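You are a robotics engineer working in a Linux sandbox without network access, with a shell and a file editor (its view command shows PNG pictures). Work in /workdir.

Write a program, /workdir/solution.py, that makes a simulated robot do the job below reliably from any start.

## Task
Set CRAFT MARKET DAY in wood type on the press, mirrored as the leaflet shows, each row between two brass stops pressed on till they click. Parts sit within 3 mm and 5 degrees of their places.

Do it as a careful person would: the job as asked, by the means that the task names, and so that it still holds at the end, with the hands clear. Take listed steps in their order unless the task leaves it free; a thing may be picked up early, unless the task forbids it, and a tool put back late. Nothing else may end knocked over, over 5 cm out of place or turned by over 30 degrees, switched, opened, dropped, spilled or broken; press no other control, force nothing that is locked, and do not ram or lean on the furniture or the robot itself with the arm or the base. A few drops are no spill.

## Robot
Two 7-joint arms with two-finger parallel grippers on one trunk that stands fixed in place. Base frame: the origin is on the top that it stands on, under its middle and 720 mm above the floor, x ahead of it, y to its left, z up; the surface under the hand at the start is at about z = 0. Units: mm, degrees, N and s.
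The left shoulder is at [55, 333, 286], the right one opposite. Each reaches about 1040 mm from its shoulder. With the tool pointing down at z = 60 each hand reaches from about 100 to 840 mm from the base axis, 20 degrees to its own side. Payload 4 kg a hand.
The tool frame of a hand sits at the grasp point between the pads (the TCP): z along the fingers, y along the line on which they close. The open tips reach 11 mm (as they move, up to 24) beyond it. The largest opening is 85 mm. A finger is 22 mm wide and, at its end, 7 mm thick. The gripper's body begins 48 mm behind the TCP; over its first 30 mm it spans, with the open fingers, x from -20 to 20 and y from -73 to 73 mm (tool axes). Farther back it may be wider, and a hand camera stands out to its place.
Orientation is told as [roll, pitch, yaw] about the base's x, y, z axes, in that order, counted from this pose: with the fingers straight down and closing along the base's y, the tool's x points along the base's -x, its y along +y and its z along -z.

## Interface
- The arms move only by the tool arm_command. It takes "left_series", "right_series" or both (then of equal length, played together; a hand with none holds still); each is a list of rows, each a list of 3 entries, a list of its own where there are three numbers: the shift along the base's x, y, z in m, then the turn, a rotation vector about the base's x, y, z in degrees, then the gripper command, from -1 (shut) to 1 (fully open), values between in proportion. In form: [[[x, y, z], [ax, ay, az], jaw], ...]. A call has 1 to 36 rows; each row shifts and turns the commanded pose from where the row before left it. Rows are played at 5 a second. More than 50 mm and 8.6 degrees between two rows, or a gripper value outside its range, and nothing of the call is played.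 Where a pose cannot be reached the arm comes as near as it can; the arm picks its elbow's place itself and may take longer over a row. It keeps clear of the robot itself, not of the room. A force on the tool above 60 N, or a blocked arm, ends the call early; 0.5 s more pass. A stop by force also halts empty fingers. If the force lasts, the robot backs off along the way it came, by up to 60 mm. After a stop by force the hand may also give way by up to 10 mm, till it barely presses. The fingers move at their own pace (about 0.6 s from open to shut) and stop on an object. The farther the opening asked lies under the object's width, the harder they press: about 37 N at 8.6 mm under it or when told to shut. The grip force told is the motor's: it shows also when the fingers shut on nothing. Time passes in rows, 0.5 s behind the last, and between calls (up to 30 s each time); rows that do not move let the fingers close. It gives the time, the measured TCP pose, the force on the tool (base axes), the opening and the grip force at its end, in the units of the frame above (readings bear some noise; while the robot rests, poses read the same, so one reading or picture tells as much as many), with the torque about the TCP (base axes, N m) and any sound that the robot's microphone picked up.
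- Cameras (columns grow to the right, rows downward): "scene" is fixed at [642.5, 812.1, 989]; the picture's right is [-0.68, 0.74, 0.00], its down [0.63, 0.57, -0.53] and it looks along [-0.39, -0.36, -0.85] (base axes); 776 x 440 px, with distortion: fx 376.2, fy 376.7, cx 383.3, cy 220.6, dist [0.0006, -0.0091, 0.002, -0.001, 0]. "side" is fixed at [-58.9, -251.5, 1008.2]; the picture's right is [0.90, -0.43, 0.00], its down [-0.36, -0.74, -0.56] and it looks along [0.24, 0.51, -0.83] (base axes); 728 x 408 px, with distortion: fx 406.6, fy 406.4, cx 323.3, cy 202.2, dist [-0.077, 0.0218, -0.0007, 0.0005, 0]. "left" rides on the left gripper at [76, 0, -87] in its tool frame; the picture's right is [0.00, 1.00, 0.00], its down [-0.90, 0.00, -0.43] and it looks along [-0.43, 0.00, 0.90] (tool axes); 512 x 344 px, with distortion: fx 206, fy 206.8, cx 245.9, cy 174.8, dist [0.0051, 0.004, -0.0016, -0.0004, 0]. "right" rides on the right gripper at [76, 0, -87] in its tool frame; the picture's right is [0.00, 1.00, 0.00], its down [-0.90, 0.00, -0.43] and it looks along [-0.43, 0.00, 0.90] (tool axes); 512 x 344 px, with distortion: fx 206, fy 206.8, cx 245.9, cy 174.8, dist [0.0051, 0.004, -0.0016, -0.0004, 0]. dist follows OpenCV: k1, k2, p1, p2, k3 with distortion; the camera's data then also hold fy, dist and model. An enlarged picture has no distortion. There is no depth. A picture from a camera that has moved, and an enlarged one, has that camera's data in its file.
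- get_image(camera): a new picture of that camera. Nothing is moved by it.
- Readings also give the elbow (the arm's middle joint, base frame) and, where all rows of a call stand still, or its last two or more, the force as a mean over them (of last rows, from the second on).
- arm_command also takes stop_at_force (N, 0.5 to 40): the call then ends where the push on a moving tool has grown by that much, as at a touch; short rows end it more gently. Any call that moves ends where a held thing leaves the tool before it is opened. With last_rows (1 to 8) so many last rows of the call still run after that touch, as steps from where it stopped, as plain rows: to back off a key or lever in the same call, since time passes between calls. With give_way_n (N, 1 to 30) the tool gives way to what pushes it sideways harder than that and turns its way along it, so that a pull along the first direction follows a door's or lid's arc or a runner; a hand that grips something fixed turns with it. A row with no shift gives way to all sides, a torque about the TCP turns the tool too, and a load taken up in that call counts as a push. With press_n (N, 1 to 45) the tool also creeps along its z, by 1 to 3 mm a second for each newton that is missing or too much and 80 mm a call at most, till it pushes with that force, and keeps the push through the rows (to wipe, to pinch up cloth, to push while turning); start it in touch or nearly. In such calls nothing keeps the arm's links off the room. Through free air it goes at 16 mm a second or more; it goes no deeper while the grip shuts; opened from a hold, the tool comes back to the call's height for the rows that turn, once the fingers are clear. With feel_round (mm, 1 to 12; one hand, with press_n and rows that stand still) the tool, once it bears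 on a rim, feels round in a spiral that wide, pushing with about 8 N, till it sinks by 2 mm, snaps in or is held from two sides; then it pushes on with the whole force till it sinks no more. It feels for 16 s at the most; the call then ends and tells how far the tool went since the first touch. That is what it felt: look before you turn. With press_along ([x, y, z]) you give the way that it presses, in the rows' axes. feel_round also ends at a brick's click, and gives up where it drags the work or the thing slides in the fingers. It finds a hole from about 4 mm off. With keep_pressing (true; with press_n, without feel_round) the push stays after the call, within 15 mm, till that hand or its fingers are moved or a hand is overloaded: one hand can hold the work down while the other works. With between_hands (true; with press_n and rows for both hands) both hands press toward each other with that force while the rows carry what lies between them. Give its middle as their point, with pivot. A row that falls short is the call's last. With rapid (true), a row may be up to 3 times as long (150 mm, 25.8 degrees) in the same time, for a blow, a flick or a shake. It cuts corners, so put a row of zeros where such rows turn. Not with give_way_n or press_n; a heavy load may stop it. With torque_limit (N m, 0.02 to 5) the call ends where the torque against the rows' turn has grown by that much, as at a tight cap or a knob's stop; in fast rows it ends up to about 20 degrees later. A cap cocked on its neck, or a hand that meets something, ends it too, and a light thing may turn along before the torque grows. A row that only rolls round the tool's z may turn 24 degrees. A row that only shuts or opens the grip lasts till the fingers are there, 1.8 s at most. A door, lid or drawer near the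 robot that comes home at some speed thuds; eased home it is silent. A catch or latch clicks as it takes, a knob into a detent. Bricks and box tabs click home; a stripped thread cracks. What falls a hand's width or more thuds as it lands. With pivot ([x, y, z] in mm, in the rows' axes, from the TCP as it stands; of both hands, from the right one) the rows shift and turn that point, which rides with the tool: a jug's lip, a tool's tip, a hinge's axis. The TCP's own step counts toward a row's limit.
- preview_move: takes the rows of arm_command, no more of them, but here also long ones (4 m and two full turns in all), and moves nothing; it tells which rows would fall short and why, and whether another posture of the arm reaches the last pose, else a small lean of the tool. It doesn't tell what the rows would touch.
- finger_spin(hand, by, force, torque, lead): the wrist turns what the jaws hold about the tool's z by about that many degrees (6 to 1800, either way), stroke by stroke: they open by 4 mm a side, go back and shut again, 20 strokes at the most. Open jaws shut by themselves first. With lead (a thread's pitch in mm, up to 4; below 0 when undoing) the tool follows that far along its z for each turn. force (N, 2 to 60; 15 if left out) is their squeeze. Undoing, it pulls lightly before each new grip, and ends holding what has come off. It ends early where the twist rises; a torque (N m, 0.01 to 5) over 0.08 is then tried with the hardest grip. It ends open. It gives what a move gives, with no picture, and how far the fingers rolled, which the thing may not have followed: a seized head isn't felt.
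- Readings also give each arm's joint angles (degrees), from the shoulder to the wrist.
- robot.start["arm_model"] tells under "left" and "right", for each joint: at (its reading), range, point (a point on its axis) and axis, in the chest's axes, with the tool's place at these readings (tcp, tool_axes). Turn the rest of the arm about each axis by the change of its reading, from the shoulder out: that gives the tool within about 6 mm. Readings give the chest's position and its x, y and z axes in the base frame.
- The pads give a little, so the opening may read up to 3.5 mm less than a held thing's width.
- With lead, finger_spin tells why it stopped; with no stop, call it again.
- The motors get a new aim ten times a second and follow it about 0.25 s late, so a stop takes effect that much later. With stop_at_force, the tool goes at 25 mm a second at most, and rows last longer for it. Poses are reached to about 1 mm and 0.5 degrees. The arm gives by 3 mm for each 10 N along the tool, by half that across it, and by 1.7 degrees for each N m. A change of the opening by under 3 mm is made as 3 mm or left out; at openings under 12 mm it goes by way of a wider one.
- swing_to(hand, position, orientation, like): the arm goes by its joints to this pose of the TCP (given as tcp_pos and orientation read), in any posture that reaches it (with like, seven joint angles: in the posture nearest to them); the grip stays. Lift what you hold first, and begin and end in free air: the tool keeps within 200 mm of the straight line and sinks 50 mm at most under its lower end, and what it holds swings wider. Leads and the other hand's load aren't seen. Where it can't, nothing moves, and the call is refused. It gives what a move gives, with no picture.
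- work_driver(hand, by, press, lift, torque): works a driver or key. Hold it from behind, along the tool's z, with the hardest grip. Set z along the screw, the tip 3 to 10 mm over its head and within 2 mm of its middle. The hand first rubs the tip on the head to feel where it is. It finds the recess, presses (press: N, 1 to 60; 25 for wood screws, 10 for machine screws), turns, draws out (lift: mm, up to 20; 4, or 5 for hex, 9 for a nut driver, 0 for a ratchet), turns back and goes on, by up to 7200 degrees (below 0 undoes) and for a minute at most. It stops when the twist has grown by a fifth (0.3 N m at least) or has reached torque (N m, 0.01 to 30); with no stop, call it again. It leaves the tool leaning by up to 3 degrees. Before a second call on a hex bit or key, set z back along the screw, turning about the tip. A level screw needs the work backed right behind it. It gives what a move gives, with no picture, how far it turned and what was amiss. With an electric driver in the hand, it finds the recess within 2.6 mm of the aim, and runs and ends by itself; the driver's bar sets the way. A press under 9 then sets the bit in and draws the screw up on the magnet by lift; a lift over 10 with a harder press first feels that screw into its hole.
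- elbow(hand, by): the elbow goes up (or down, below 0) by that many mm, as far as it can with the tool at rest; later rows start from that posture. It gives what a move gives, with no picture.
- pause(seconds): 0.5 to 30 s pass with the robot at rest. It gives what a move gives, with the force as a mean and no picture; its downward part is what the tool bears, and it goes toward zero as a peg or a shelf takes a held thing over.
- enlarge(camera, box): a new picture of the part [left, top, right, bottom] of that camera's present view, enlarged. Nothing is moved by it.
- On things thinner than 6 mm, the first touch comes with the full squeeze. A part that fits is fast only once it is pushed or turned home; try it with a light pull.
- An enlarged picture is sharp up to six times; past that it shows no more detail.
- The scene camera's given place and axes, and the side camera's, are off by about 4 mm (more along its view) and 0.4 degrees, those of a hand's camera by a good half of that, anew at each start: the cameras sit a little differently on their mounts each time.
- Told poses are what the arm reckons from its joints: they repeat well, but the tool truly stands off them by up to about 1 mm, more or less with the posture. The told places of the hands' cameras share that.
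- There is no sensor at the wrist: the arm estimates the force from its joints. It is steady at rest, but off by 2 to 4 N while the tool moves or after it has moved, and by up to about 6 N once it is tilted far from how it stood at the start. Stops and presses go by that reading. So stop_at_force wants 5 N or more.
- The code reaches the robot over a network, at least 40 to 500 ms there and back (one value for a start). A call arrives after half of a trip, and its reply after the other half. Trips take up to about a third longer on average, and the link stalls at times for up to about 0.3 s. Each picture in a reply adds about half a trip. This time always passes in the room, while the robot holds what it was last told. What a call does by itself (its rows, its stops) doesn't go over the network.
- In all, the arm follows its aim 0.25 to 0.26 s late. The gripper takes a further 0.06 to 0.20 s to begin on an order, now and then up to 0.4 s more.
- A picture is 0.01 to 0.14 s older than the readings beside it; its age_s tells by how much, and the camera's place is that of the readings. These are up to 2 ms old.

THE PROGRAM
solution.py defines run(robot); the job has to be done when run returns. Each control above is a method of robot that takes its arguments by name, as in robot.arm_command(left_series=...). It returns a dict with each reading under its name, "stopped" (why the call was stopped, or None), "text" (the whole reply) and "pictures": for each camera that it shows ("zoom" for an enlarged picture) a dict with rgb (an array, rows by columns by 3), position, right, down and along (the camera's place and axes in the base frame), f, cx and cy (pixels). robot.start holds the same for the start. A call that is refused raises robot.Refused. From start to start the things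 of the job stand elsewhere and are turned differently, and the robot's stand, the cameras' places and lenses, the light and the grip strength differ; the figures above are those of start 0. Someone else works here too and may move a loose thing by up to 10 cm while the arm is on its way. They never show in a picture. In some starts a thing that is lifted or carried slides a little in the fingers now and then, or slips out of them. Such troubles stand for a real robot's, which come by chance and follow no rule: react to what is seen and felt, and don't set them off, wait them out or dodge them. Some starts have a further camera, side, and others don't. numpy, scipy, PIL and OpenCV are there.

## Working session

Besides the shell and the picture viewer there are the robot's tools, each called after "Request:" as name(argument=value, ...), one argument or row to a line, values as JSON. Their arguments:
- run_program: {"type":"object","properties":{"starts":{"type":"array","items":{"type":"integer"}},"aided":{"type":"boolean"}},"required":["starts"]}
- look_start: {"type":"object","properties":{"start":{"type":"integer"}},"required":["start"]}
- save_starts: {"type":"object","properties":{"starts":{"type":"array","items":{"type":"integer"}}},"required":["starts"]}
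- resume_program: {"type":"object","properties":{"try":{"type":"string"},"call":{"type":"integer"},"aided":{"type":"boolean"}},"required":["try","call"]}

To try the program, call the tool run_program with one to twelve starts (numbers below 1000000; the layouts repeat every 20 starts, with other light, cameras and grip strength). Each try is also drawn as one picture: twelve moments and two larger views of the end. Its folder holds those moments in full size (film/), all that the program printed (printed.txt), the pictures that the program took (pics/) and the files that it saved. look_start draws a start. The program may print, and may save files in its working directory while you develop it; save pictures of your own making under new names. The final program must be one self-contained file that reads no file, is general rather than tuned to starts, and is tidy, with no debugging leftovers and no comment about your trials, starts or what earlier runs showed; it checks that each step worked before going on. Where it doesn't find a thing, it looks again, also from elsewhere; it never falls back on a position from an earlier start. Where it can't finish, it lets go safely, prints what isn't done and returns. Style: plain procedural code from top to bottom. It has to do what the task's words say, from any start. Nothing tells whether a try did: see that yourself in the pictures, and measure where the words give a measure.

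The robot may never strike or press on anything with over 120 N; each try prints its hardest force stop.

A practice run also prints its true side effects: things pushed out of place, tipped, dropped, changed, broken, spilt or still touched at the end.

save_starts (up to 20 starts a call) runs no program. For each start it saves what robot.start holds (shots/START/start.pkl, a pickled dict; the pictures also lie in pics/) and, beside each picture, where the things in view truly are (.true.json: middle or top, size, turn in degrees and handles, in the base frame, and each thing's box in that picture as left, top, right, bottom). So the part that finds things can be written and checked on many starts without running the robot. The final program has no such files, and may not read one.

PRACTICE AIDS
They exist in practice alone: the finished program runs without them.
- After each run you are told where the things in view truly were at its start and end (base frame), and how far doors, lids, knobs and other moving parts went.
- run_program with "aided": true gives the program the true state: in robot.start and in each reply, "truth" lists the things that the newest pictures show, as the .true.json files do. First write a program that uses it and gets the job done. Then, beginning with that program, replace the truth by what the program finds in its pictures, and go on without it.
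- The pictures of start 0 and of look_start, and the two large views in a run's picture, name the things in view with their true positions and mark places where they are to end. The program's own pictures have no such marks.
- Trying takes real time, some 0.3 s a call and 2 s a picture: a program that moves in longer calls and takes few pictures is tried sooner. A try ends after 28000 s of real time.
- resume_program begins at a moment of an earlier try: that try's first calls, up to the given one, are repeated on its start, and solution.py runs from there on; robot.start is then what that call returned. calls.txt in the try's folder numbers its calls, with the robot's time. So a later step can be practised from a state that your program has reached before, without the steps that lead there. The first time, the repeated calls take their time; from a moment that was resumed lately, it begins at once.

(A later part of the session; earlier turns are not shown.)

View /workdir/dev/m_scene.png

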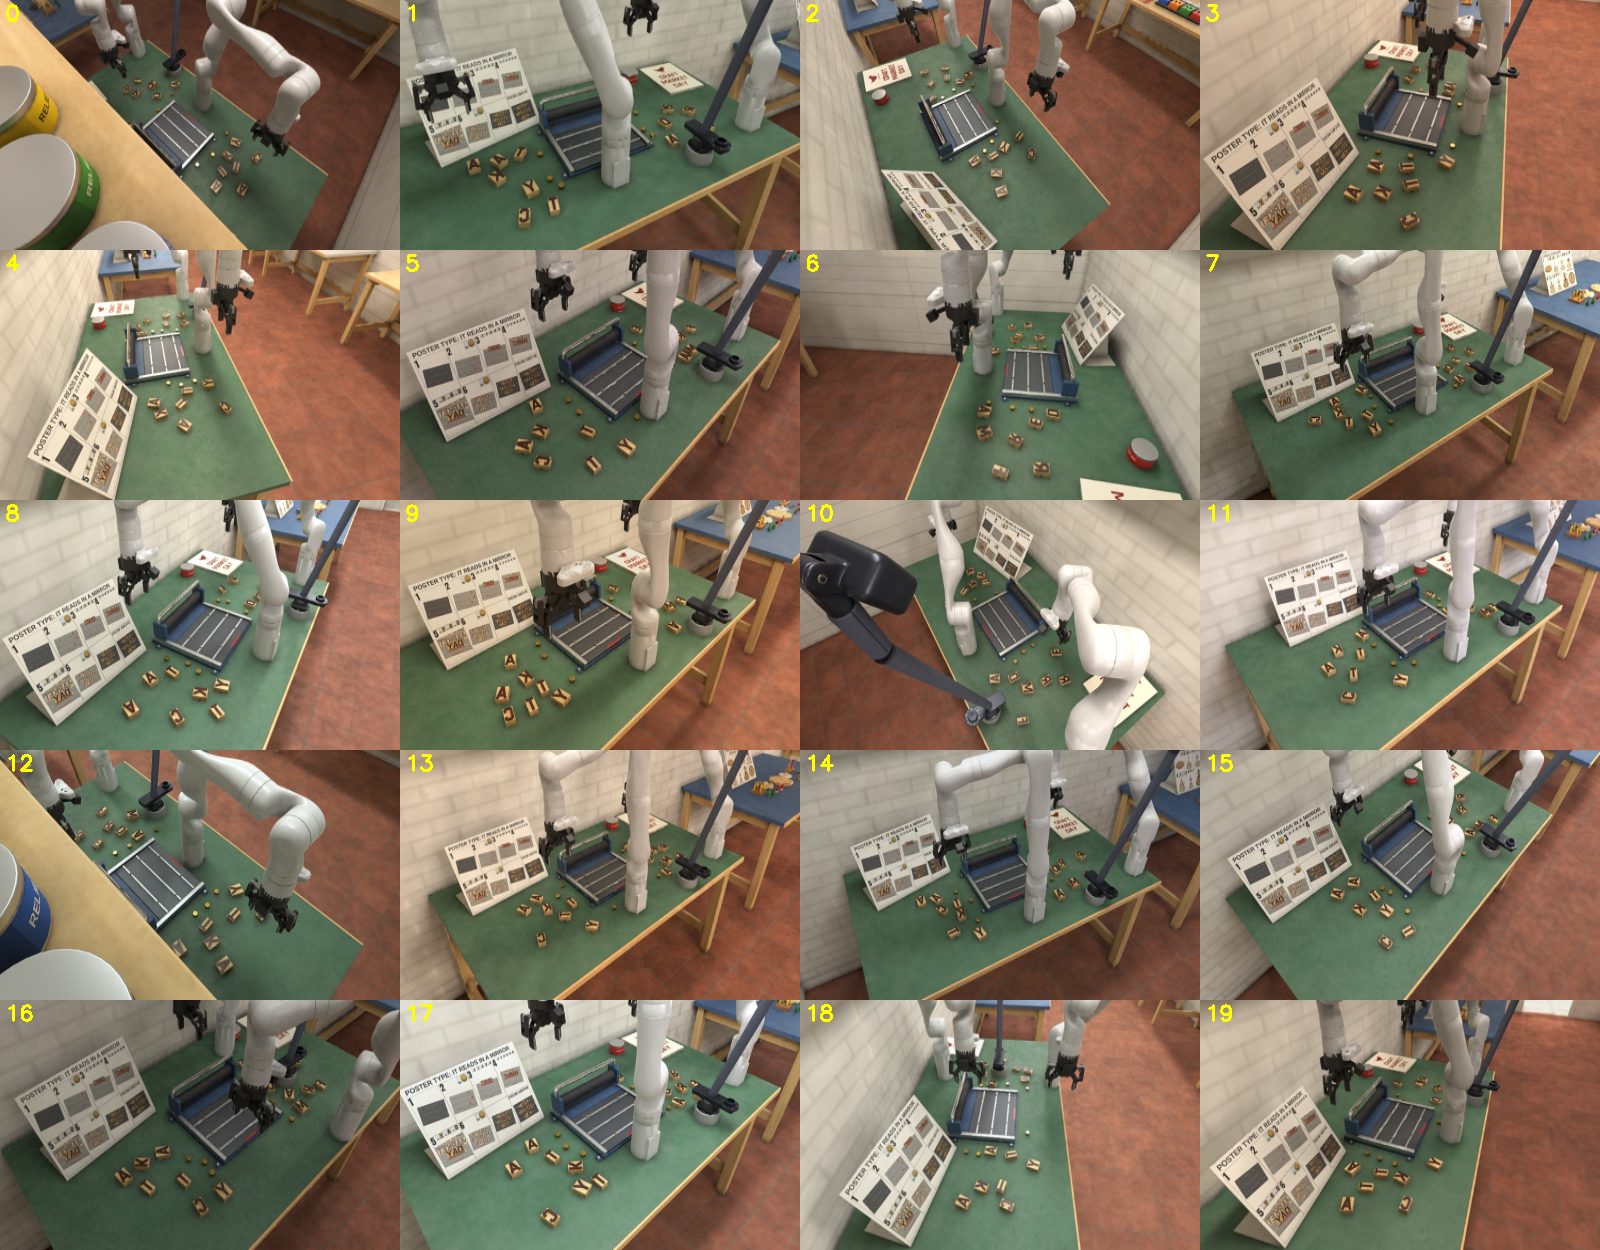

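View /workdir/dev/m_left.png

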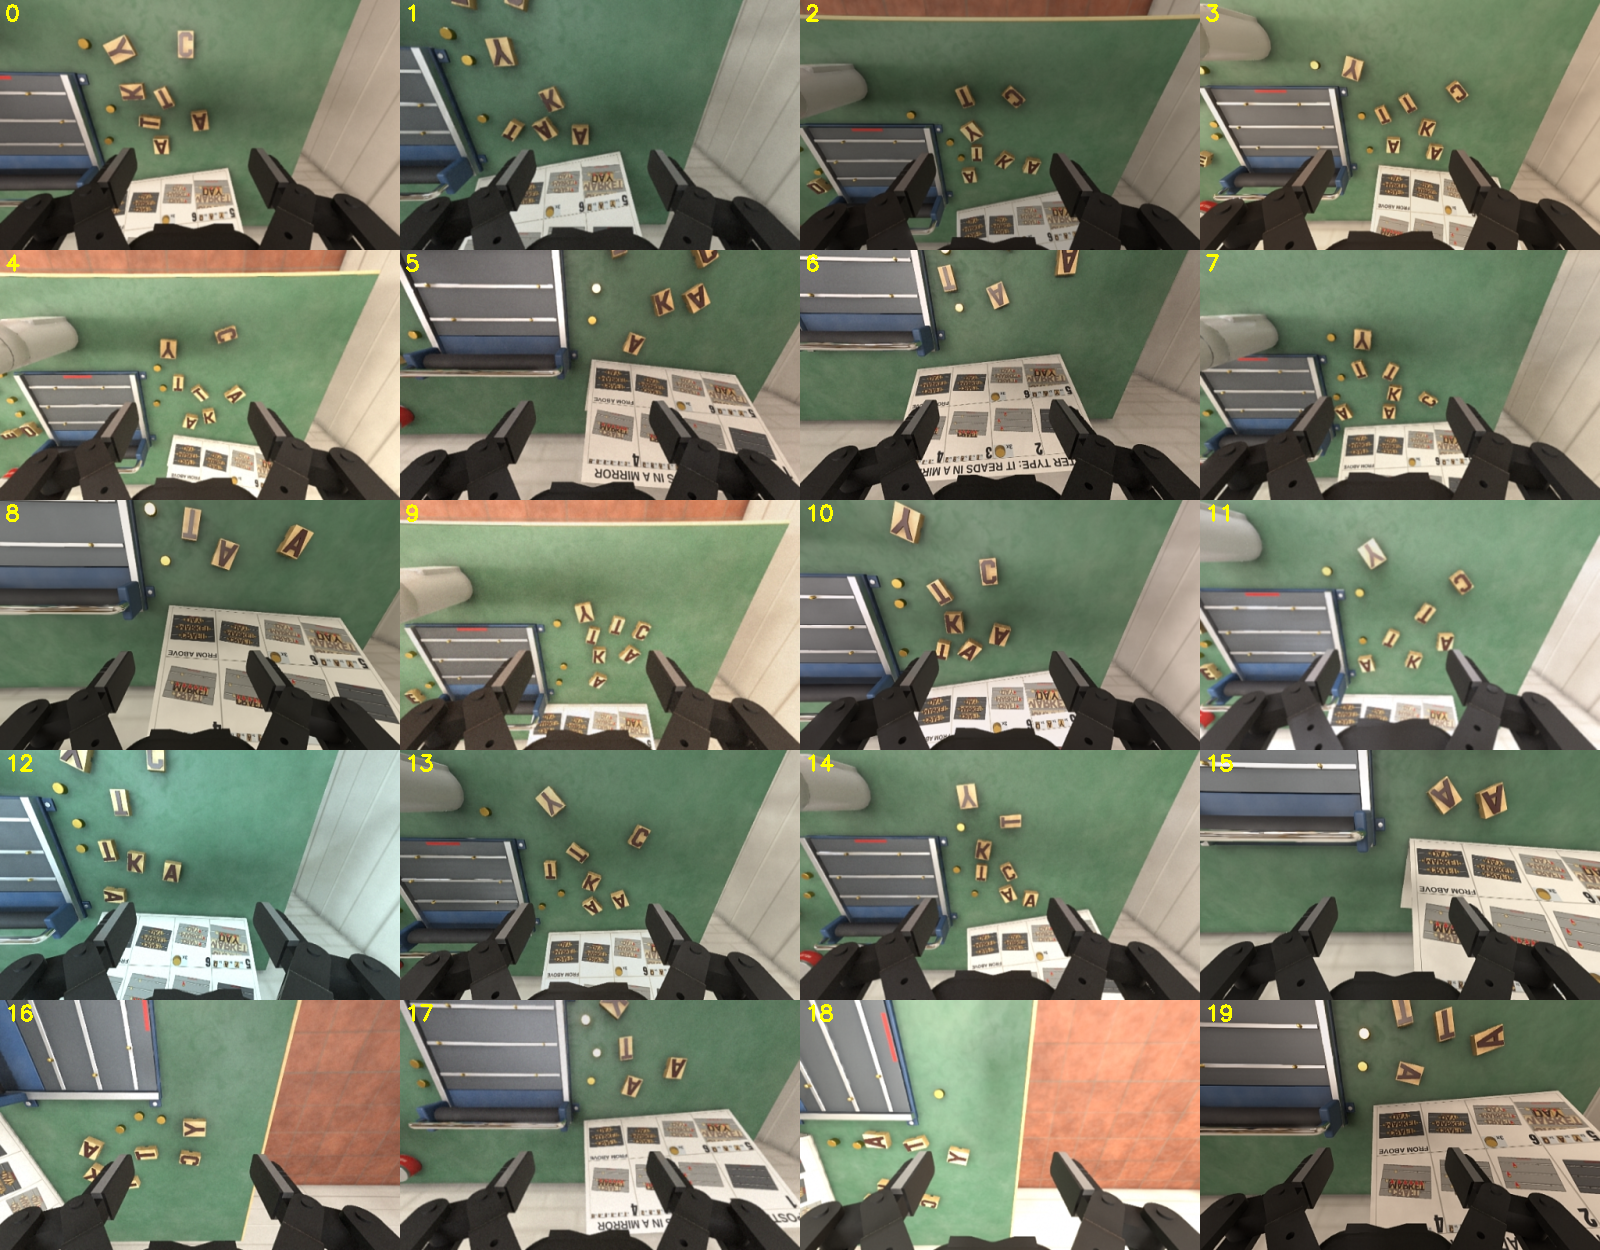

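```bash
cd /workdir; cat > dev/lay.py <<'E'
import json,glob,numpy as np,cv2
ims=[]
for s in range(20):
    T={}
    for f in glob.glob(f'shots/{s}/pics/*.true.json'):
        for t in json.load(open(f))['things']:
            T[(t['name'],tuple(t['centre']))]=t
    print(s,len(T),' '.join(f"{t['name'].split()[-1]}({t['centre'][0]:.0f},{t['centre'][1]:.0f},{t['yaw']:.0f})" for t in T.values()))
    if s==0: print([(t['name'],t['size']) for t in T.values()])
E
python3 dev/lay.py
cat > solution.py <<'E'
import numpy as np, cv2
def run(robot):
    for i,(cam,box) in enumerate([('scene',[10,80,230,330]),('scene',[10,100,120,200]),('scene',[110,80,230,190]),('scene',[20,190,140,300]),('scene',[120,170,240,280]),('scene',[260,150,470,330])]):
        r=robot.enlarge(camera=cam,box=box)
        p=r['pictures']['zoom']
        print({a:(b if a!='rgb' else b.shape) for a,b in p.items()})
        print(r['text'])
E
```

```text
0 16 c(113,768,-91) r(326,-112,138) a(372,698,-90) f(232,-120,-146) t(231,716,-67) m(186,-16,-87) a(293,801,-82) r(303,-41,-77) k(215,644,3) e(477,111,-82) t(297,674,170) d(225,72,-134) a(77,94,-131) y(124,633,23) stop(141,131,-114) stop(281,151,-92)
[('wooden letter c', [31.0, 51.0, 23.0]), ('wooden letter r', [33.0, 51.0, 23.0]), ('wooden letter a', [39.0, 51.0, 23.0]), ('wooden letter f', [25.0, 51.0, 23.0]), ('wooden letter t', [29.0, 51.0, 23.0]), ('wooden letter m', [46.0, 51.0, 23.0]), ('wooden letter a', [39.0, 51.0, 23.0]), ('wooden letter r', [33.0, 51.0, 23.0]), ('wooden letter k', [37.0, 51.0, 23.0]), ('wooden letter e', [27.0, 51.0, 23.0]), ('wooden letter t', [29.0, 51.0, 23.0]), ('wooden letter d', [35.0, 51.0, 23.0]), ('wooden letter a', [39.0, 51.0, 23.0]), ('wooden letter y', [41.0, 51.0, 23.0]), ('brass stop', [20.0, 20.0, 14.0]), ('brass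 stop', [20.0, 20.0, 14.0])]
1 16 c(31,657,-109) r(241,-167,-57) a(309,669,-62) f(115,-161,-93) t(31,565,-101) m(72,-93,-65) a(326,753,-90) r(297,-90,156) k(230,693,-70) e(446,66,-129) t(312,589,-127) d(214,-9,-83) a(107,38,-97) y(131,607,-85) stop(179,82,-104) stop(226,93,-93)
2 16 c(91,731,137) r(373,-133,-91) a(360,608,-83) f(235,-93,-119) t(92,614,-70) m(119,52,-90) a(319,799,-103) r(258,1,-25) k(296,715,-125) e(369,-9,-58) t(268,635,-90) d(408,117,-70) a(194,76,-107) y(193,624,-57) stop(136,146,-147) stop(260,117,-83)
3 16 c(187,831,133) r(415,-60,-89) a(363,664,-93) f(341,-124,-124) t(220,704,-59) m(95,77,-106) a(390,795,-99) r(274,-30,-69) k(299,763,-101) e(420,56,-123) t(256,636,-67) d(197,115,-108) a(199,51,-102) y(126,565,-110) stop(132,193,-87) stop(289,149,-83)
4 16 c(61,766,-161) r(366,-29,-68) a(371,670,-106) f(229,-57,-60) t(250,702,127) m(122,-41,-66) a(256,810,43) r(242,45,-167) k(346,734,-80) e(426,40,15) t(211,637,-95) d(405,116,-74) a(120,64,119) y(101,615,-95) stop(179,124,-74) stop(276,109,-123)
5 16 c(174,763,-53) r(306,-113,-40) a(377,640,-110) f(223,-198,-73) t(54,654,-95) m(134,-60,-101) a(266,772,-54) r(224,-109,-111) k(274,697,-66) e(413,-5,-80) t(156,582,-72) d(247,31,-109) a(126,4,-85) y(17,531,-86) stop(144,68,-156) stop(211,92,-80)
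6 16 c(184,101,-78) r(332,-833,-90) a(361,-16,-67) f(200,-856,-106) t(241,5,-109) m(124,-716,-63) a(292,135,-87) r(242,-736,-117) k(213,-52,-89) e(319,-655,-103) t(325,-130,-80) d(391,-603,-95) a(110,-617,-97) y(101,-192,-60) stop(120,-565,-105) stop(224,-582,-78)
7 16 c(278,792,-35) r(252,-179,-93) a(331,519,-69) f(234,-45,-65) t(175,673,-116) m(143,-72,-74) a(328,668,-93) r(347,-116,-102) k(251,685,-100) e(383,-13,-58) t(168,585,-73) d(201,40,-88) a(98,58,-92) y(77,601,-97) stop(78,110,-81) stop(256,68,-88)
8 16 c(206,774,-117) r(403,-110,-82) a(380,693,-108) f(241,-137,21) t(101,688,-115) m(103,111,-96) a(359,827,69) r(212,-28,-114) k(185,653,-69) e(415,6,-126) t(327,625,-99) d(231,56,-90) a(91,188,-102) y(133,583,-75) stop(226,121,157) stop(389,105,-64)
9 16 c(194,817,-109) r(402,-48,-119) a(393,697,-120) f(164,-99,-87) t(176,747,-105) m(174,-19,-115) a(280,793,-127) r(293,-11,-100) k(282,699,-92) e(469,58,-81) t(209,680,-104) d(243,50,-99) a(75,88,83) y(135,659,-78) stop(139,154,56) stop(282,128,-80)
10 16 c(167,772,-84) r(387,-86,-102) a(364,723,53) f(107,-114,-114) t(210,671,-62) m(207,-15,-115) a(319,796,-106) r(307,-38,-93) k(284,692,-90) e(445,43,-120) t(364,655,-106) d(177,61,-96) a(93,107,61) y(83,630,-115) stop(231,123,-115) stop(299,142,-85)
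11 16 c(155,824,132) r(340,-120,-99) a(413,583,-79) f(144,-75,-91) t(238,746,-120) m(139,-4,-103) a(330,810,-89) r(315,-60,-88) k(398,725,-104) e(447,94,-83) t(317,657,-116) d(218,33,-11) a(271,136,-101) y(90,617,-58) stop(159,122,-102) stop(385,85,43)
12 16 c(51,714,-93) r(363,-145,-77) a(370,573,-8) f(197,-190,-77) t(134,635,-90) m(100,-59,64) a(296,729,79) r(227,-87,-74) k(270,645,-101) e(319,-38,-76) t(240,586,-87) d(200,-17,-87) a(160,62,-87) y(48,573,-116) stop(75,93,-128) stop(223,76,-54)
13 16 c(164,777,-114) r(277,-145,-65) a(387,665,-53) f(156,-148,-87) t(208,626,-39) m(180,-56,-86) a(362,746,-67) r(302,-82,-101) k(297,661,-112) e(437,-3,-25) t(260,551,-92) d(252,12,-71) a(112,27,-91) y(84,571,-52) stop(123,79,-89) stop(268,99,-90)
14 16 c(280,709,-63) r(275,-137,-64) a(360,711,-65) f(129,-70,-87) t(133,707,-177) m(122,37,-96) a(380,781,85) r(272,3,-104) k(211,638,-100) e(426,3,-90) t(282,631,-96) d(248,63,-91) a(94,151,-99) y(76,606,-84) stop(203,118,-58) stop(295,122,-101)
15 16 c(60,689,97) r(312,-182,-52) a(357,601,-49) f(88,-175,-97) t(23,590,164) m(116,-81,-86) a(366,690,-64) r(253,-110,-107) k(242,669,-79) e(339,-31,-62) t(239,580,-98) d(253,9,-174) a(128,-4,-66) y(152,592,-84) stop(79,117,-58) stop(239,70,-88)
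16 16 c(686,187,170) r(-122,-30,-143) a(655,-56,-121) f(-84,136,178) t(777,17,-171) m(88,155,171) a(816,-69,-177) r(-12,120,-157) k(739,-69,48) e(78,-185,168) t(669,78,-175) d(96,-5,138) a(71,80,-51) y(594,199,179) stop(166,167,-164) stop(150,51,180)
17 16 c(64,747,-76) r(261,-133,59) a(344,633,-106) f(150,-145,-89) t(60,552,-85) m(79,-93,-86) a(296,738,-94) r(178,-75,-101) k(158,575,144) e(436,78,-102) t(249,609,-82) d(206,9,-55) a(124,21,-75) y(79,611,-71) stop(135,76,81) stop(340,83,-92)
18 16 c(817,111,161) r(-55,-101,-163) a(582,19,176) f(-123,12,163) t(745,83,-105) m(-20,187,165) a(821,-61,161) r(-33,112,164) k(753,1,165) e(40,-87,93) t(593,113,-163) d(126,-29,171) a(62,167,-172) y(633,215,166) stop(138,184,143) stop(140,-92,-153)
19 16 c(128,743,-180) r(320,-93,-98) a(376,668,-14) f(329,-37,-104) t(287,730,-74) m(88,-23,163) a(313,817,-159) r(211,-30,-45) k(181,644,-104) e(450,3,-103) t(261,650,-75) d(188,95,-102) a(101,180,-83) y(82,528,-102) stop(131,261,-40) stop(405,111,-82)
```

Request:
run_program(
  starts=[1],
  aided=true,
)

```text
start 1: the program ran to its end; ended at 2 s after 6 calls; force stops 0; side effects: none; picture: runs/003_start1/film.png
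truly, at the start (base frame, mm): wooden letter c middle [31.0, 657.0, 12.0], turned -109.0 degrees; wooden letter r middle [241.0, -167.0, 12.0], turned -57.0 degrees; wooden letter a middle [309.0, 669.0, 12.0], turned -62.0 degrees; wooden letter f middle [115.0, -161.0, 12.0], turned -93.0 degrees; wooden letter t middle [31.0, 565.0, 12.0], turned -101.0 degrees; wooden letter m middle [72.0, -93.0, 12.0], turned -65.0 degrees; wooden letter a middle [326.0, 753.0, 12.0], turned -90.0 degrees; wooden letter r middle [297.0, -90.0, 12.0], turned 156.0 degrees; wooden letter k middle [230.0, 693.0, 12.0], turned -70.0 degrees; wooden letter e middle [446.0, 66.0, 12.0], turned -129.0 degrees; wooden letter t middle [312.0, 589.0, 12.0], turned -127.0 degrees; wooden letter d middle [214.0, -9.0, 12.0], turned -83.0 degrees; wooden letter a middle [107.0, 38.0, 12.0], turned -97.0 degrees; wooden letter y middle [131.0, 607.0, 12.0], turned -85.0 degrees; brass stop middle [179.0, 82.0, 7.0], turned -104.0 degrees; brass stop middle [226.0, 93.0, 7.0], turned -93.0 degrees
truly, at the end (base frame, mm): wooden letter c middle [31.0, 657.0, 12.0], turned -109.0 degrees; wooden letter r middle [241.0, -167.0, 12.0], turned -57.0 degrees; wooden letter a middle [309.0, 669.0, 12.0], turned -62.0 degrees; wooden letter f middle [115.0, -161.0, 12.0], turned -93.0 degrees; wooden letter t middle [31.0, 565.0, 12.0], turned -101.0 degrees; wooden letter m middle [72.0, -93.0, 12.0], turned -65.0 degrees; wooden letter a middle [326.0, 753.0, 12.0], turned -90.0 degrees; wooden letter r middle [297.0, -90.0, 12.0], turned 156.0 degrees; wooden letter k middle [230.0, 693.0, 12.0], turned -70.0 degrees; wooden letter e middle [446.0, 66.0, 12.0], turned -129.0 degrees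; wooden letter t middle [312.0, 589.0, 12.0], turned -127.0 degrees; wooden letter d middle [214.0, -9.0, 12.0], turned -83.0 degrees; wooden letter a middle [107.0, 38.0, 12.0], turned -97.0 degrees; wooden letter y middle [131.0, 607.0, 12.0], turned -85.0 degrees; brass stop middle [179.0, 82.0, 7.0], turned -104.0 degrees; brass stop middle [226.0, 93.0, 7.0], turned -93.0 degrees
{'position': array([-631. ,  759.5,  706.9]), 'right': array([-0.465 , -0.8853,  0.    ]), 'down': array([-0.4816,  0.253 , -0.8391]), 'along': array([ 0.7429, -0.3902, -0.544 ]), 'f': 1056.5, 'cx': 701.2, 'cy': 249.5, 'age_s': 0.072, 'rgb': (443, 776, 3)}
1.77 times; it has an f, cx and cy of its own
{'position': array([-631. ,  759.5,  706.9]), 'right': array([-0.465 , -0.8853,  0.    ]), 'down': array([-0.4816,  0.253 , -0.8391]), 'along': array([ 0.7429, -0.3902, -0.544 ]), 'f': 2636.1, 'cx': 1749.7, 'cy': 534.2, 'age_s': 0.102, 'rgb': (443, 776, 3)}
4.41 times; it has an f, cx and cy of its own
{'position': array([-631. ,  759.5,  706.9]), 'right': array([-0.465 , -0.8853,  0.    ]), 'down': array([-0.4816,  0.253 , -0.8391]), 'along': array([ 0.7429, -0.3902, -0.544 ]), 'f': 2398.9, 'cx': 1244.5, 'cy': 565.5, 'age_s': 0.065, 'rgb': (443, 776, 3)}
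4.02 times; it has an f, cx and cy of its own
{'position': array([-631. ,  759.5,  706.9]), 'right': array([-0.465 , -0.8853,  0.    ]), 'down': array([-0.4816,  0.253 , -0.8391]), 'along': array([ 0.7429, -0.3902, -0.544 ]), 'f': 2402.5, 'cx': 1594.6, 'cy': 124.8, 'age_s': 0.095, 'rgb': (443, 776, 3)}
4.02 times; it has an f, cx and cy of its own
{'position': array([-631. ,  759.5,  706.9]), 'right': array([-0.465 , -0.8853,  0.    ]), 'down': array([-0.4816,  0.253 , -0.8391]), 'along': array([ 0.7429, -0.3902, -0.544 ]), 'f': 2402.5, 'cx': 1204.9, 'cy': 204.2, 'age_s': 0.084, 'rgb': (443, 776, 3)}
4.02 times; it has an f, cx and cy of its own
{'position': array([-631. ,  759.5,  706.9]), 'right': array([-0.465 , -0.8853,  0.    ]), 'down': array([-0.4816,  0.253 , -0.8391]), 'along': array([ 0.7429, -0.3902, -0.544 ]), 'f': 1469.9, 'cx': 432.8, 'cy': 173.7, 'age_s': 0.114, 'rgb': (443, 776, 3)}
2.46 times; it has an f, cx and cy of its own
```

```bash
cd /workdir; find runs/003_start1 -type f; cat runs/003_start1/calls.txt
```

```text
runs/003_start1/film/01_0s.png
runs/003_start1/film/03_0s.png
runs/003_start1/film/07_2s.png
runs/003_start1/film/06_2s.png
runs/003_start1/film/09_2s.png
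runs/003_start1/film/02_0s.png
runs/003_start1/film/00_0s.png
runs/003_start1/film/04_0s.png
runs/003_start1/film/05_0s.png
runs/003_start1/film/10_2s.png
runs/003_start1/film/11_2s.png
runs/003_start1/film/08_2s.png
runs/003_start1/calls.txt
runs/003_start1/solution.py
runs/003_start1/printed.txt
runs/003_start1/pics/004_zoom.png
runs/003_start1/pics/000_scene.png
runs/003_start1/pics/003_zoom.json
runs/003_start1/pics/005_zoom.png
runs/003_start1/pics/000_left.json
runs/003_start1/pics/000_left.png
runs/003_start1/pics/002_zoom.json
runs/003_start1/pics/000_scene.json
runs/003_start1/pics/000_right.png
runs/003_start1/pics/001_zoom.png
runs/003_start1/pics/001_zoom.json
runs/003_start1/pics/006_zoom.json
runs/003_start1/pics/006_zoom.png
runs/003_start1/pics/004_zoom.json
runs/003_start1/pics/000_side.json
runs/003_start1/pics/003_zoom.png
runs/003_start1/pics/002_zoom.png
runs/003_start1/pics/005_zoom.json
runs/003_start1/pics/000_right.json
runs/003_start1/pics/000_side.png
runs/003_start1/film.png
1 0.1 s enlarge
2 0.3 s enlarge
3 0.6 s enlarge
4 0.8 s enlarge
5 1.2 s enlarge
6 1.4 s enlarge
```

View /workdir/runs/003_start1/film.png

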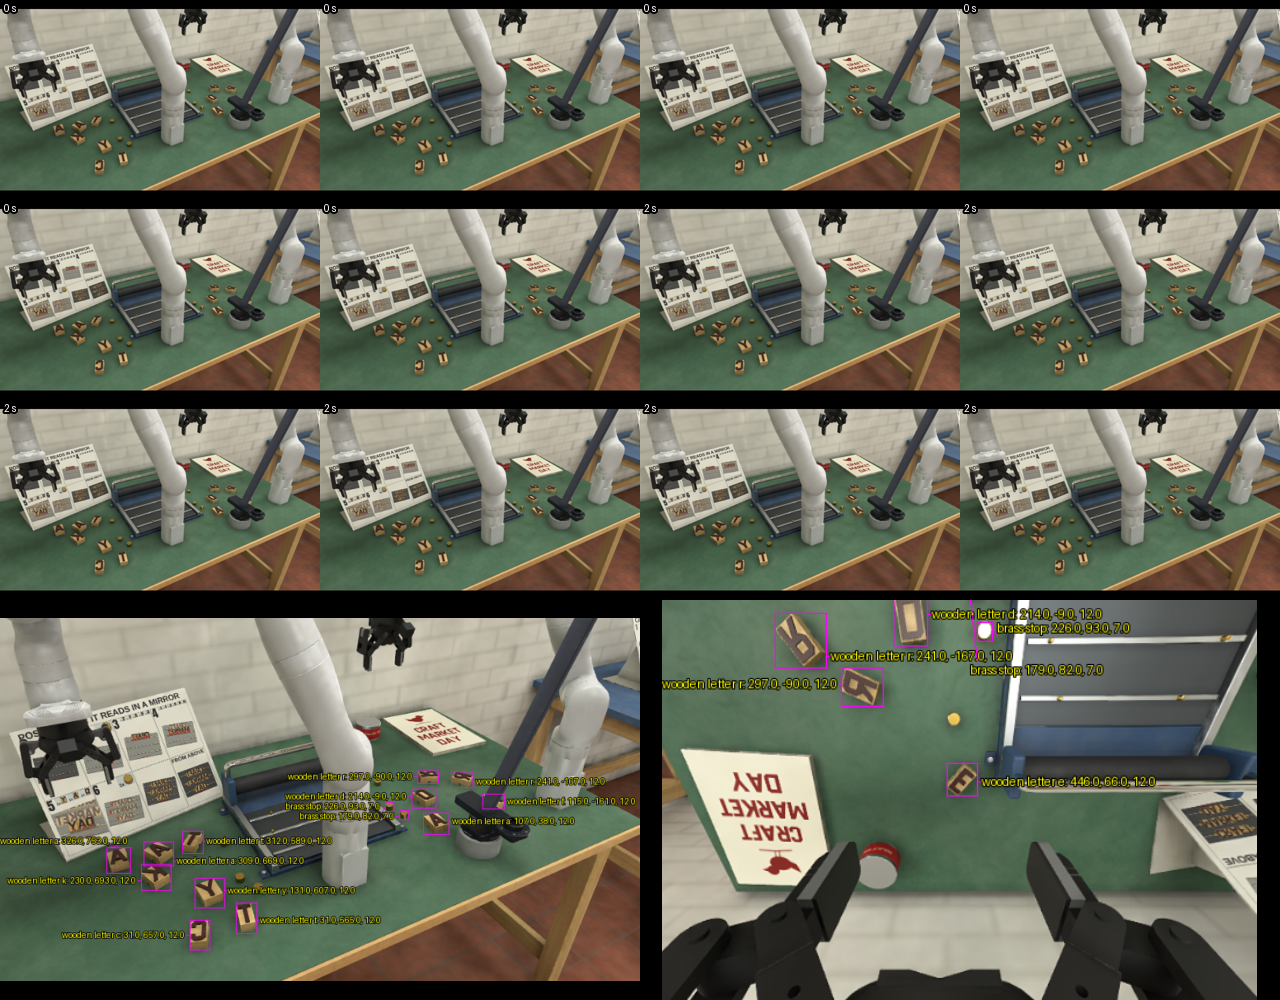

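```bash
cd /workdir; cat > solution.py <<'E'
import numpy as np, cv2
def run(robot):
    for i,(cam,box) in enumerate([('scene',[5,100,310,340]),('scene',[20,150,150,260]),('scene',[130,130,300,230]),('scene',[40,220,170,320]),('scene',[150,190,300,290])]):
        r=robot.enlarge(camera=cam,box=box)
    r=robot.arm_command(left_series=[[[-0.005,-0.025,-0.015],[0,0,0],1]]*8)
    print(r['text']); print(r.keys(), r['pictures'].keys())
    r=robot.enlarge(camera='left',box=[128,0,384,172])
    p=r['pictures']['zoom']
    print({a:(b if a!='rgb' else b.shape) for a,b in p.items()})
    r=robot.arm_command(left_series=[[[-0.015,0,0],[0,0,0],1]]*8)
    r=robot.enlarge(camera='left',box=[96,0,416,215])
    r=robot.enlarge(camera='left',box=[128,60,256,146])
    r=robot.enlarge(camera='left',box=[256,60,384,146])
E
```

```text
(no output)
```

Request:
run_program(
  starts=[5],
)

```text
start 5: the program ran to its end; ended at 9 s after 11 calls; force stops 0; side effects: none; picture: runs/004_start5/film.png
truly, at the start (base frame, mm): wooden letter c middle [174.0, 763.0, 12.0], turned -53.0 degrees; wooden letter r middle [306.0, -113.0, 12.0], turned -40.0 degrees; wooden letter a middle [377.0, 640.0, 12.0], turned -110.0 degrees; wooden letter f middle [223.0, -198.0, 12.0], turned -73.0 degrees; wooden letter t middle [54.0, 654.0, 12.0], turned -95.0 degrees; wooden letter m middle [134.0, -60.0, 12.0], turned -101.0 degrees; wooden letter a middle [266.0, 772.0, 12.0], turned -54.0 degrees; wooden letter r middle [224.0, -109.0, 12.0], turned -111.0 degrees; wooden letter k middle [274.0, 697.0, 12.0], turned -66.0 degrees; wooden letter e middle [413.0, -5.0, 12.0], turned -80.0 degrees; wooden letter t middle [156.0, 582.0, 12.0], turned -72.0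 degrees; wooden letter d middle [247.0, 31.0, 12.0], turned -109.0 degrees; wooden letter a middle [126.0, 4.0, 12.0], turned -85.0 degrees; wooden letter y middle [17.0, 531.0, 12.0], turned -86.0 degrees; brass stop middle [144.0, 68.0, 7.0], turned -156.0 degrees; brass stop middle [211.0, 92.0, 7.0], turned -80.0 degrees
truly, at the end (base frame, mm): wooden letter c middle [174.0, 763.0, 12.0], turned -53.0 degrees; wooden letter r middle [306.0, -113.0, 12.0], turned -40.0 degrees; wooden letter a middle [377.0, 640.0, 12.0], turned -110.0 degrees; wooden letter f middle [223.0, -198.0, 12.0], turned -73.0 degrees; wooden letter t middle [54.0, 654.0, 12.0], turned -95.0 degrees; wooden letter m middle [134.0, -60.0, 12.0], turned -101.0 degrees; wooden letter a middle [266.0, 772.0, 12.0], turned -54.0 degrees; wooden letter r middle [224.0, -109.0, 12.0], turned -111.0 degrees; wooden letter k middle [274.0, 697.0, 12.0], turned -66.0 degrees; wooden letter e middle [413.0, -5.0, 12.0], turned -80.0 degrees; wooden letter t middle [156.0, 582.0, 12.0], turned -72.0 degrees; wooden letter d middle [247.0, 31.0, 12.0], turned -109.0 degrees; wooden letter a middle [126.0, 4.0, 12.0], turned -85.0 degrees; wooden letter y middle [17.0, 531.0, 12.0], turned -86.0 degrees; brass stop middle [144.0, 68.0, 7.0], turned -156.0 degrees; brass stop middle [211.0, 92.0, 7.0], turned -80.0 degrees
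clock: 4.8
left_tcp_pos: [313.6, 331.6, 227.5]
left_orientation: [0.2, 0.1, -0.1]
left_ft_force: [-0.1, -0.5, -0.8]
left_moment: [0.2, 0.1, -0.17]
left_gripper_width: 85.2
left_grasp_force: 0.1
left_joint angles: [81.6, 28.9, 113.4, 125.7, -28.1, 69.1, -134.5]
left_elbow: [104.1, 126.1, 651.1]
right_tcp_pos: [373.9, 44.0, 304.2]
right_orientation: [0.0, 0.0, -0.1]
right_ft_force: [0.0, 0.0, 0.0]
right_moment: [0.0, -0.01, 0.0]
right_gripper_width: 85.2
right_grasp_force: 0.1
right_joint angles: [52.0, 25.0, 3.4, 74.8, -1.5, 80.2, 131.3]
right_elbow: [174.0, -192.8, 667.0]
left joints allow a turn about the tool's z of: [340.0, -70.0]
chest position: [-0.1, 0.1, 285.8]
chest axes: [[1.0, 0.0, 0.0], [0.0, 1.0, 0.0], [0.0, 0.0, 1.0]]
dict_keys(['stopped', 'text', 'clock', 'left_tcp_pos', 'left_orientation', 'left_ft_force', 'left_moment', 'left_gripper_width', 'left_grasp_force', 'left_joint angles', 'left_elbow', 'right_tcp_pos', 'right_orientation', 'right_ft_force', 'right_moment', 'right_gripper_width', 'right_grasp_force', 'right_joint angles', 'right_elbow', "left joints allow a turn about the tool's z of", 'chest position', 'chest axes', 'pictures']) dict_keys([])
{'position': array([239.2, 331.3, 314.6]), 'right': array([0.0023, 1.    , 0.0025]), 'down': array([ 0.9032, -0.0032,  0.4292]), 'along': array([ 0.4292,  0.0012, -0.9032]), 'f': 413.1, 'cx': 235.7, 'cy': 348.2, 'age_s': 0.023, 'rgb': (346, 512, 3)}
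```

```bash
cd /workdir; ls runs/004_start5/pics; cat runs/004_start5/calls.txt; cd runs/004_start5/pics; python3 -c "
import cv2,numpy as np
a=[cv2.imread(f'00{i}_zoom.png') for i in (2,3,4,5)]
cv2.imwrite('/workdir/dev/a.png',np.vstack([np.hstack(a[:2]),np.hstack(a[2:])]))
"
```

```text
000_left.json
000_left.png
000_right.json
000_right.png
000_scene.json
000_scene.png
000_side.json
000_side.png
001_zoom.json
001_zoom.png
002_zoom.json
002_zoom.png
003_zoom.json
003_zoom.png
004_zoom.json
004_zoom.png
005_zoom.json
005_zoom.png
007_zoom.json
007_zoom.png
010_zoom.json
010_zoom.png
011_zoom.json
011_zoom.png
012_zoom.json
012_zoom.png
1 0.1 s enlarge
2 0.1 s enlarge
3 0.2 s enlarge
4 0.3 s enlarge
5 0.4 s enlarge
6 4.8 s arm_command
7 4.8 s enlarge
8 8.9 s arm_command
9 9.0 s enlarge
10 9.1 s enlarge
11 9.1 s enlarge
```

View /workdir/dev/a.png

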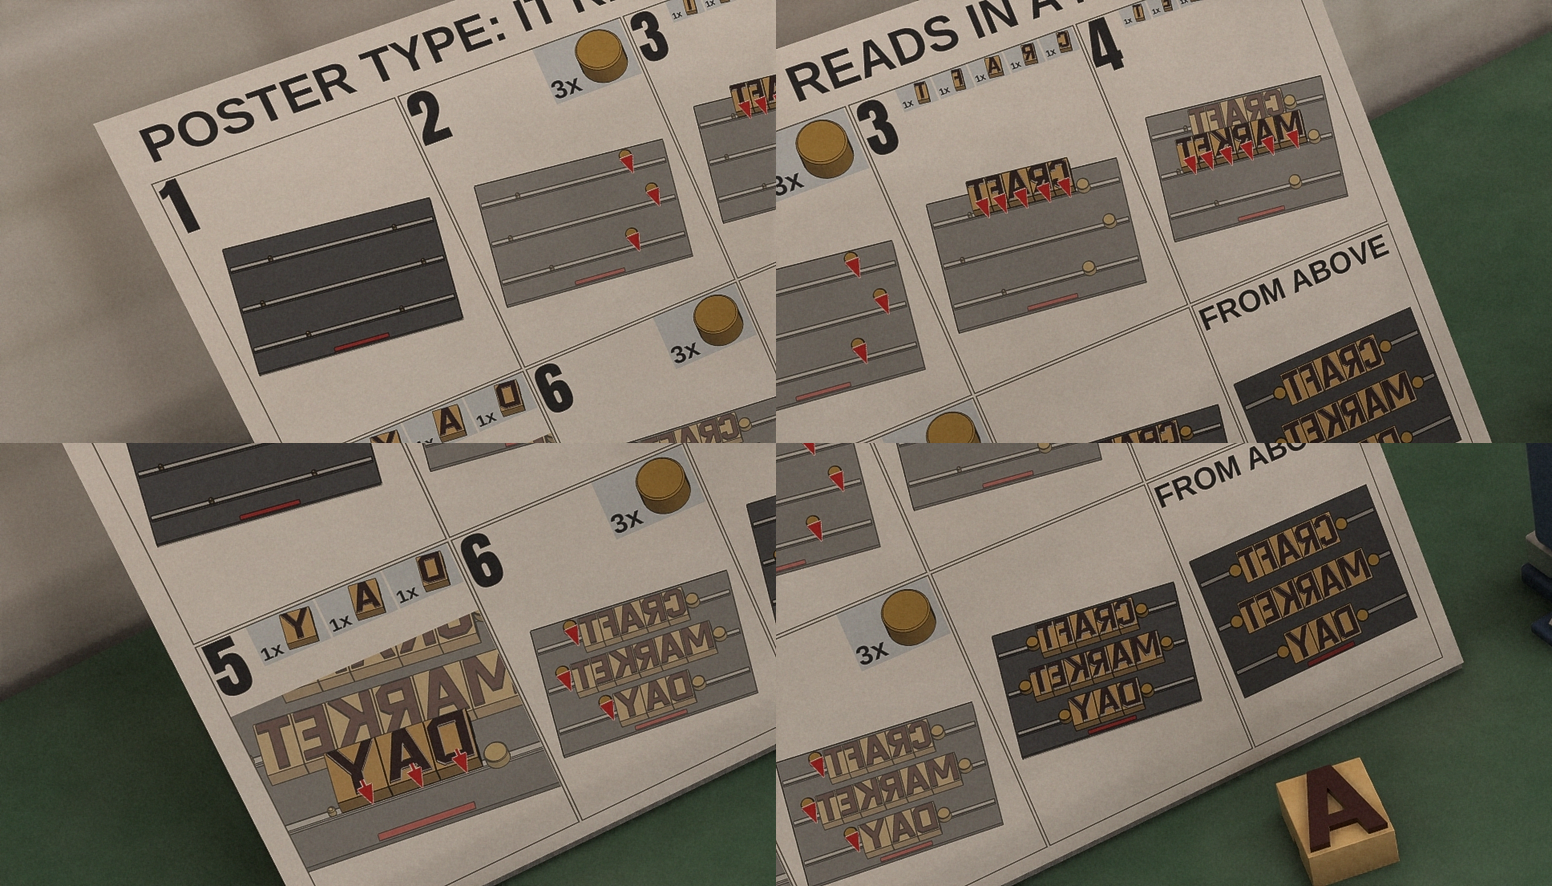

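```bash
cd /workdir/runs/004_start5/pics; python3 -c "
import cv2,numpy as np
a=[cv2.resize(cv2.imread(f'{i:03d}_zoom.png'),(768,519),interpolation=cv2.INTER_CUBIC) for i in (7,10,11,12)]
cv2.imwrite('/workdir/dev/a.png',np.vstack([np.hstack(a[:2]),np.hstack(a[2:])]))
"; cat 010_zoom.json
```

```text
{"position": [141.2, 331.0, 314.2], "right": [0.0017, 1.0, 0.0012], "down": [0.9024, -0.002, 0.4308], "along": [0.4308, 0.0003, -0.9024], "f": 331.0, "cx": 239.7, "cy": 279.0, "age_s": 0.02}
```

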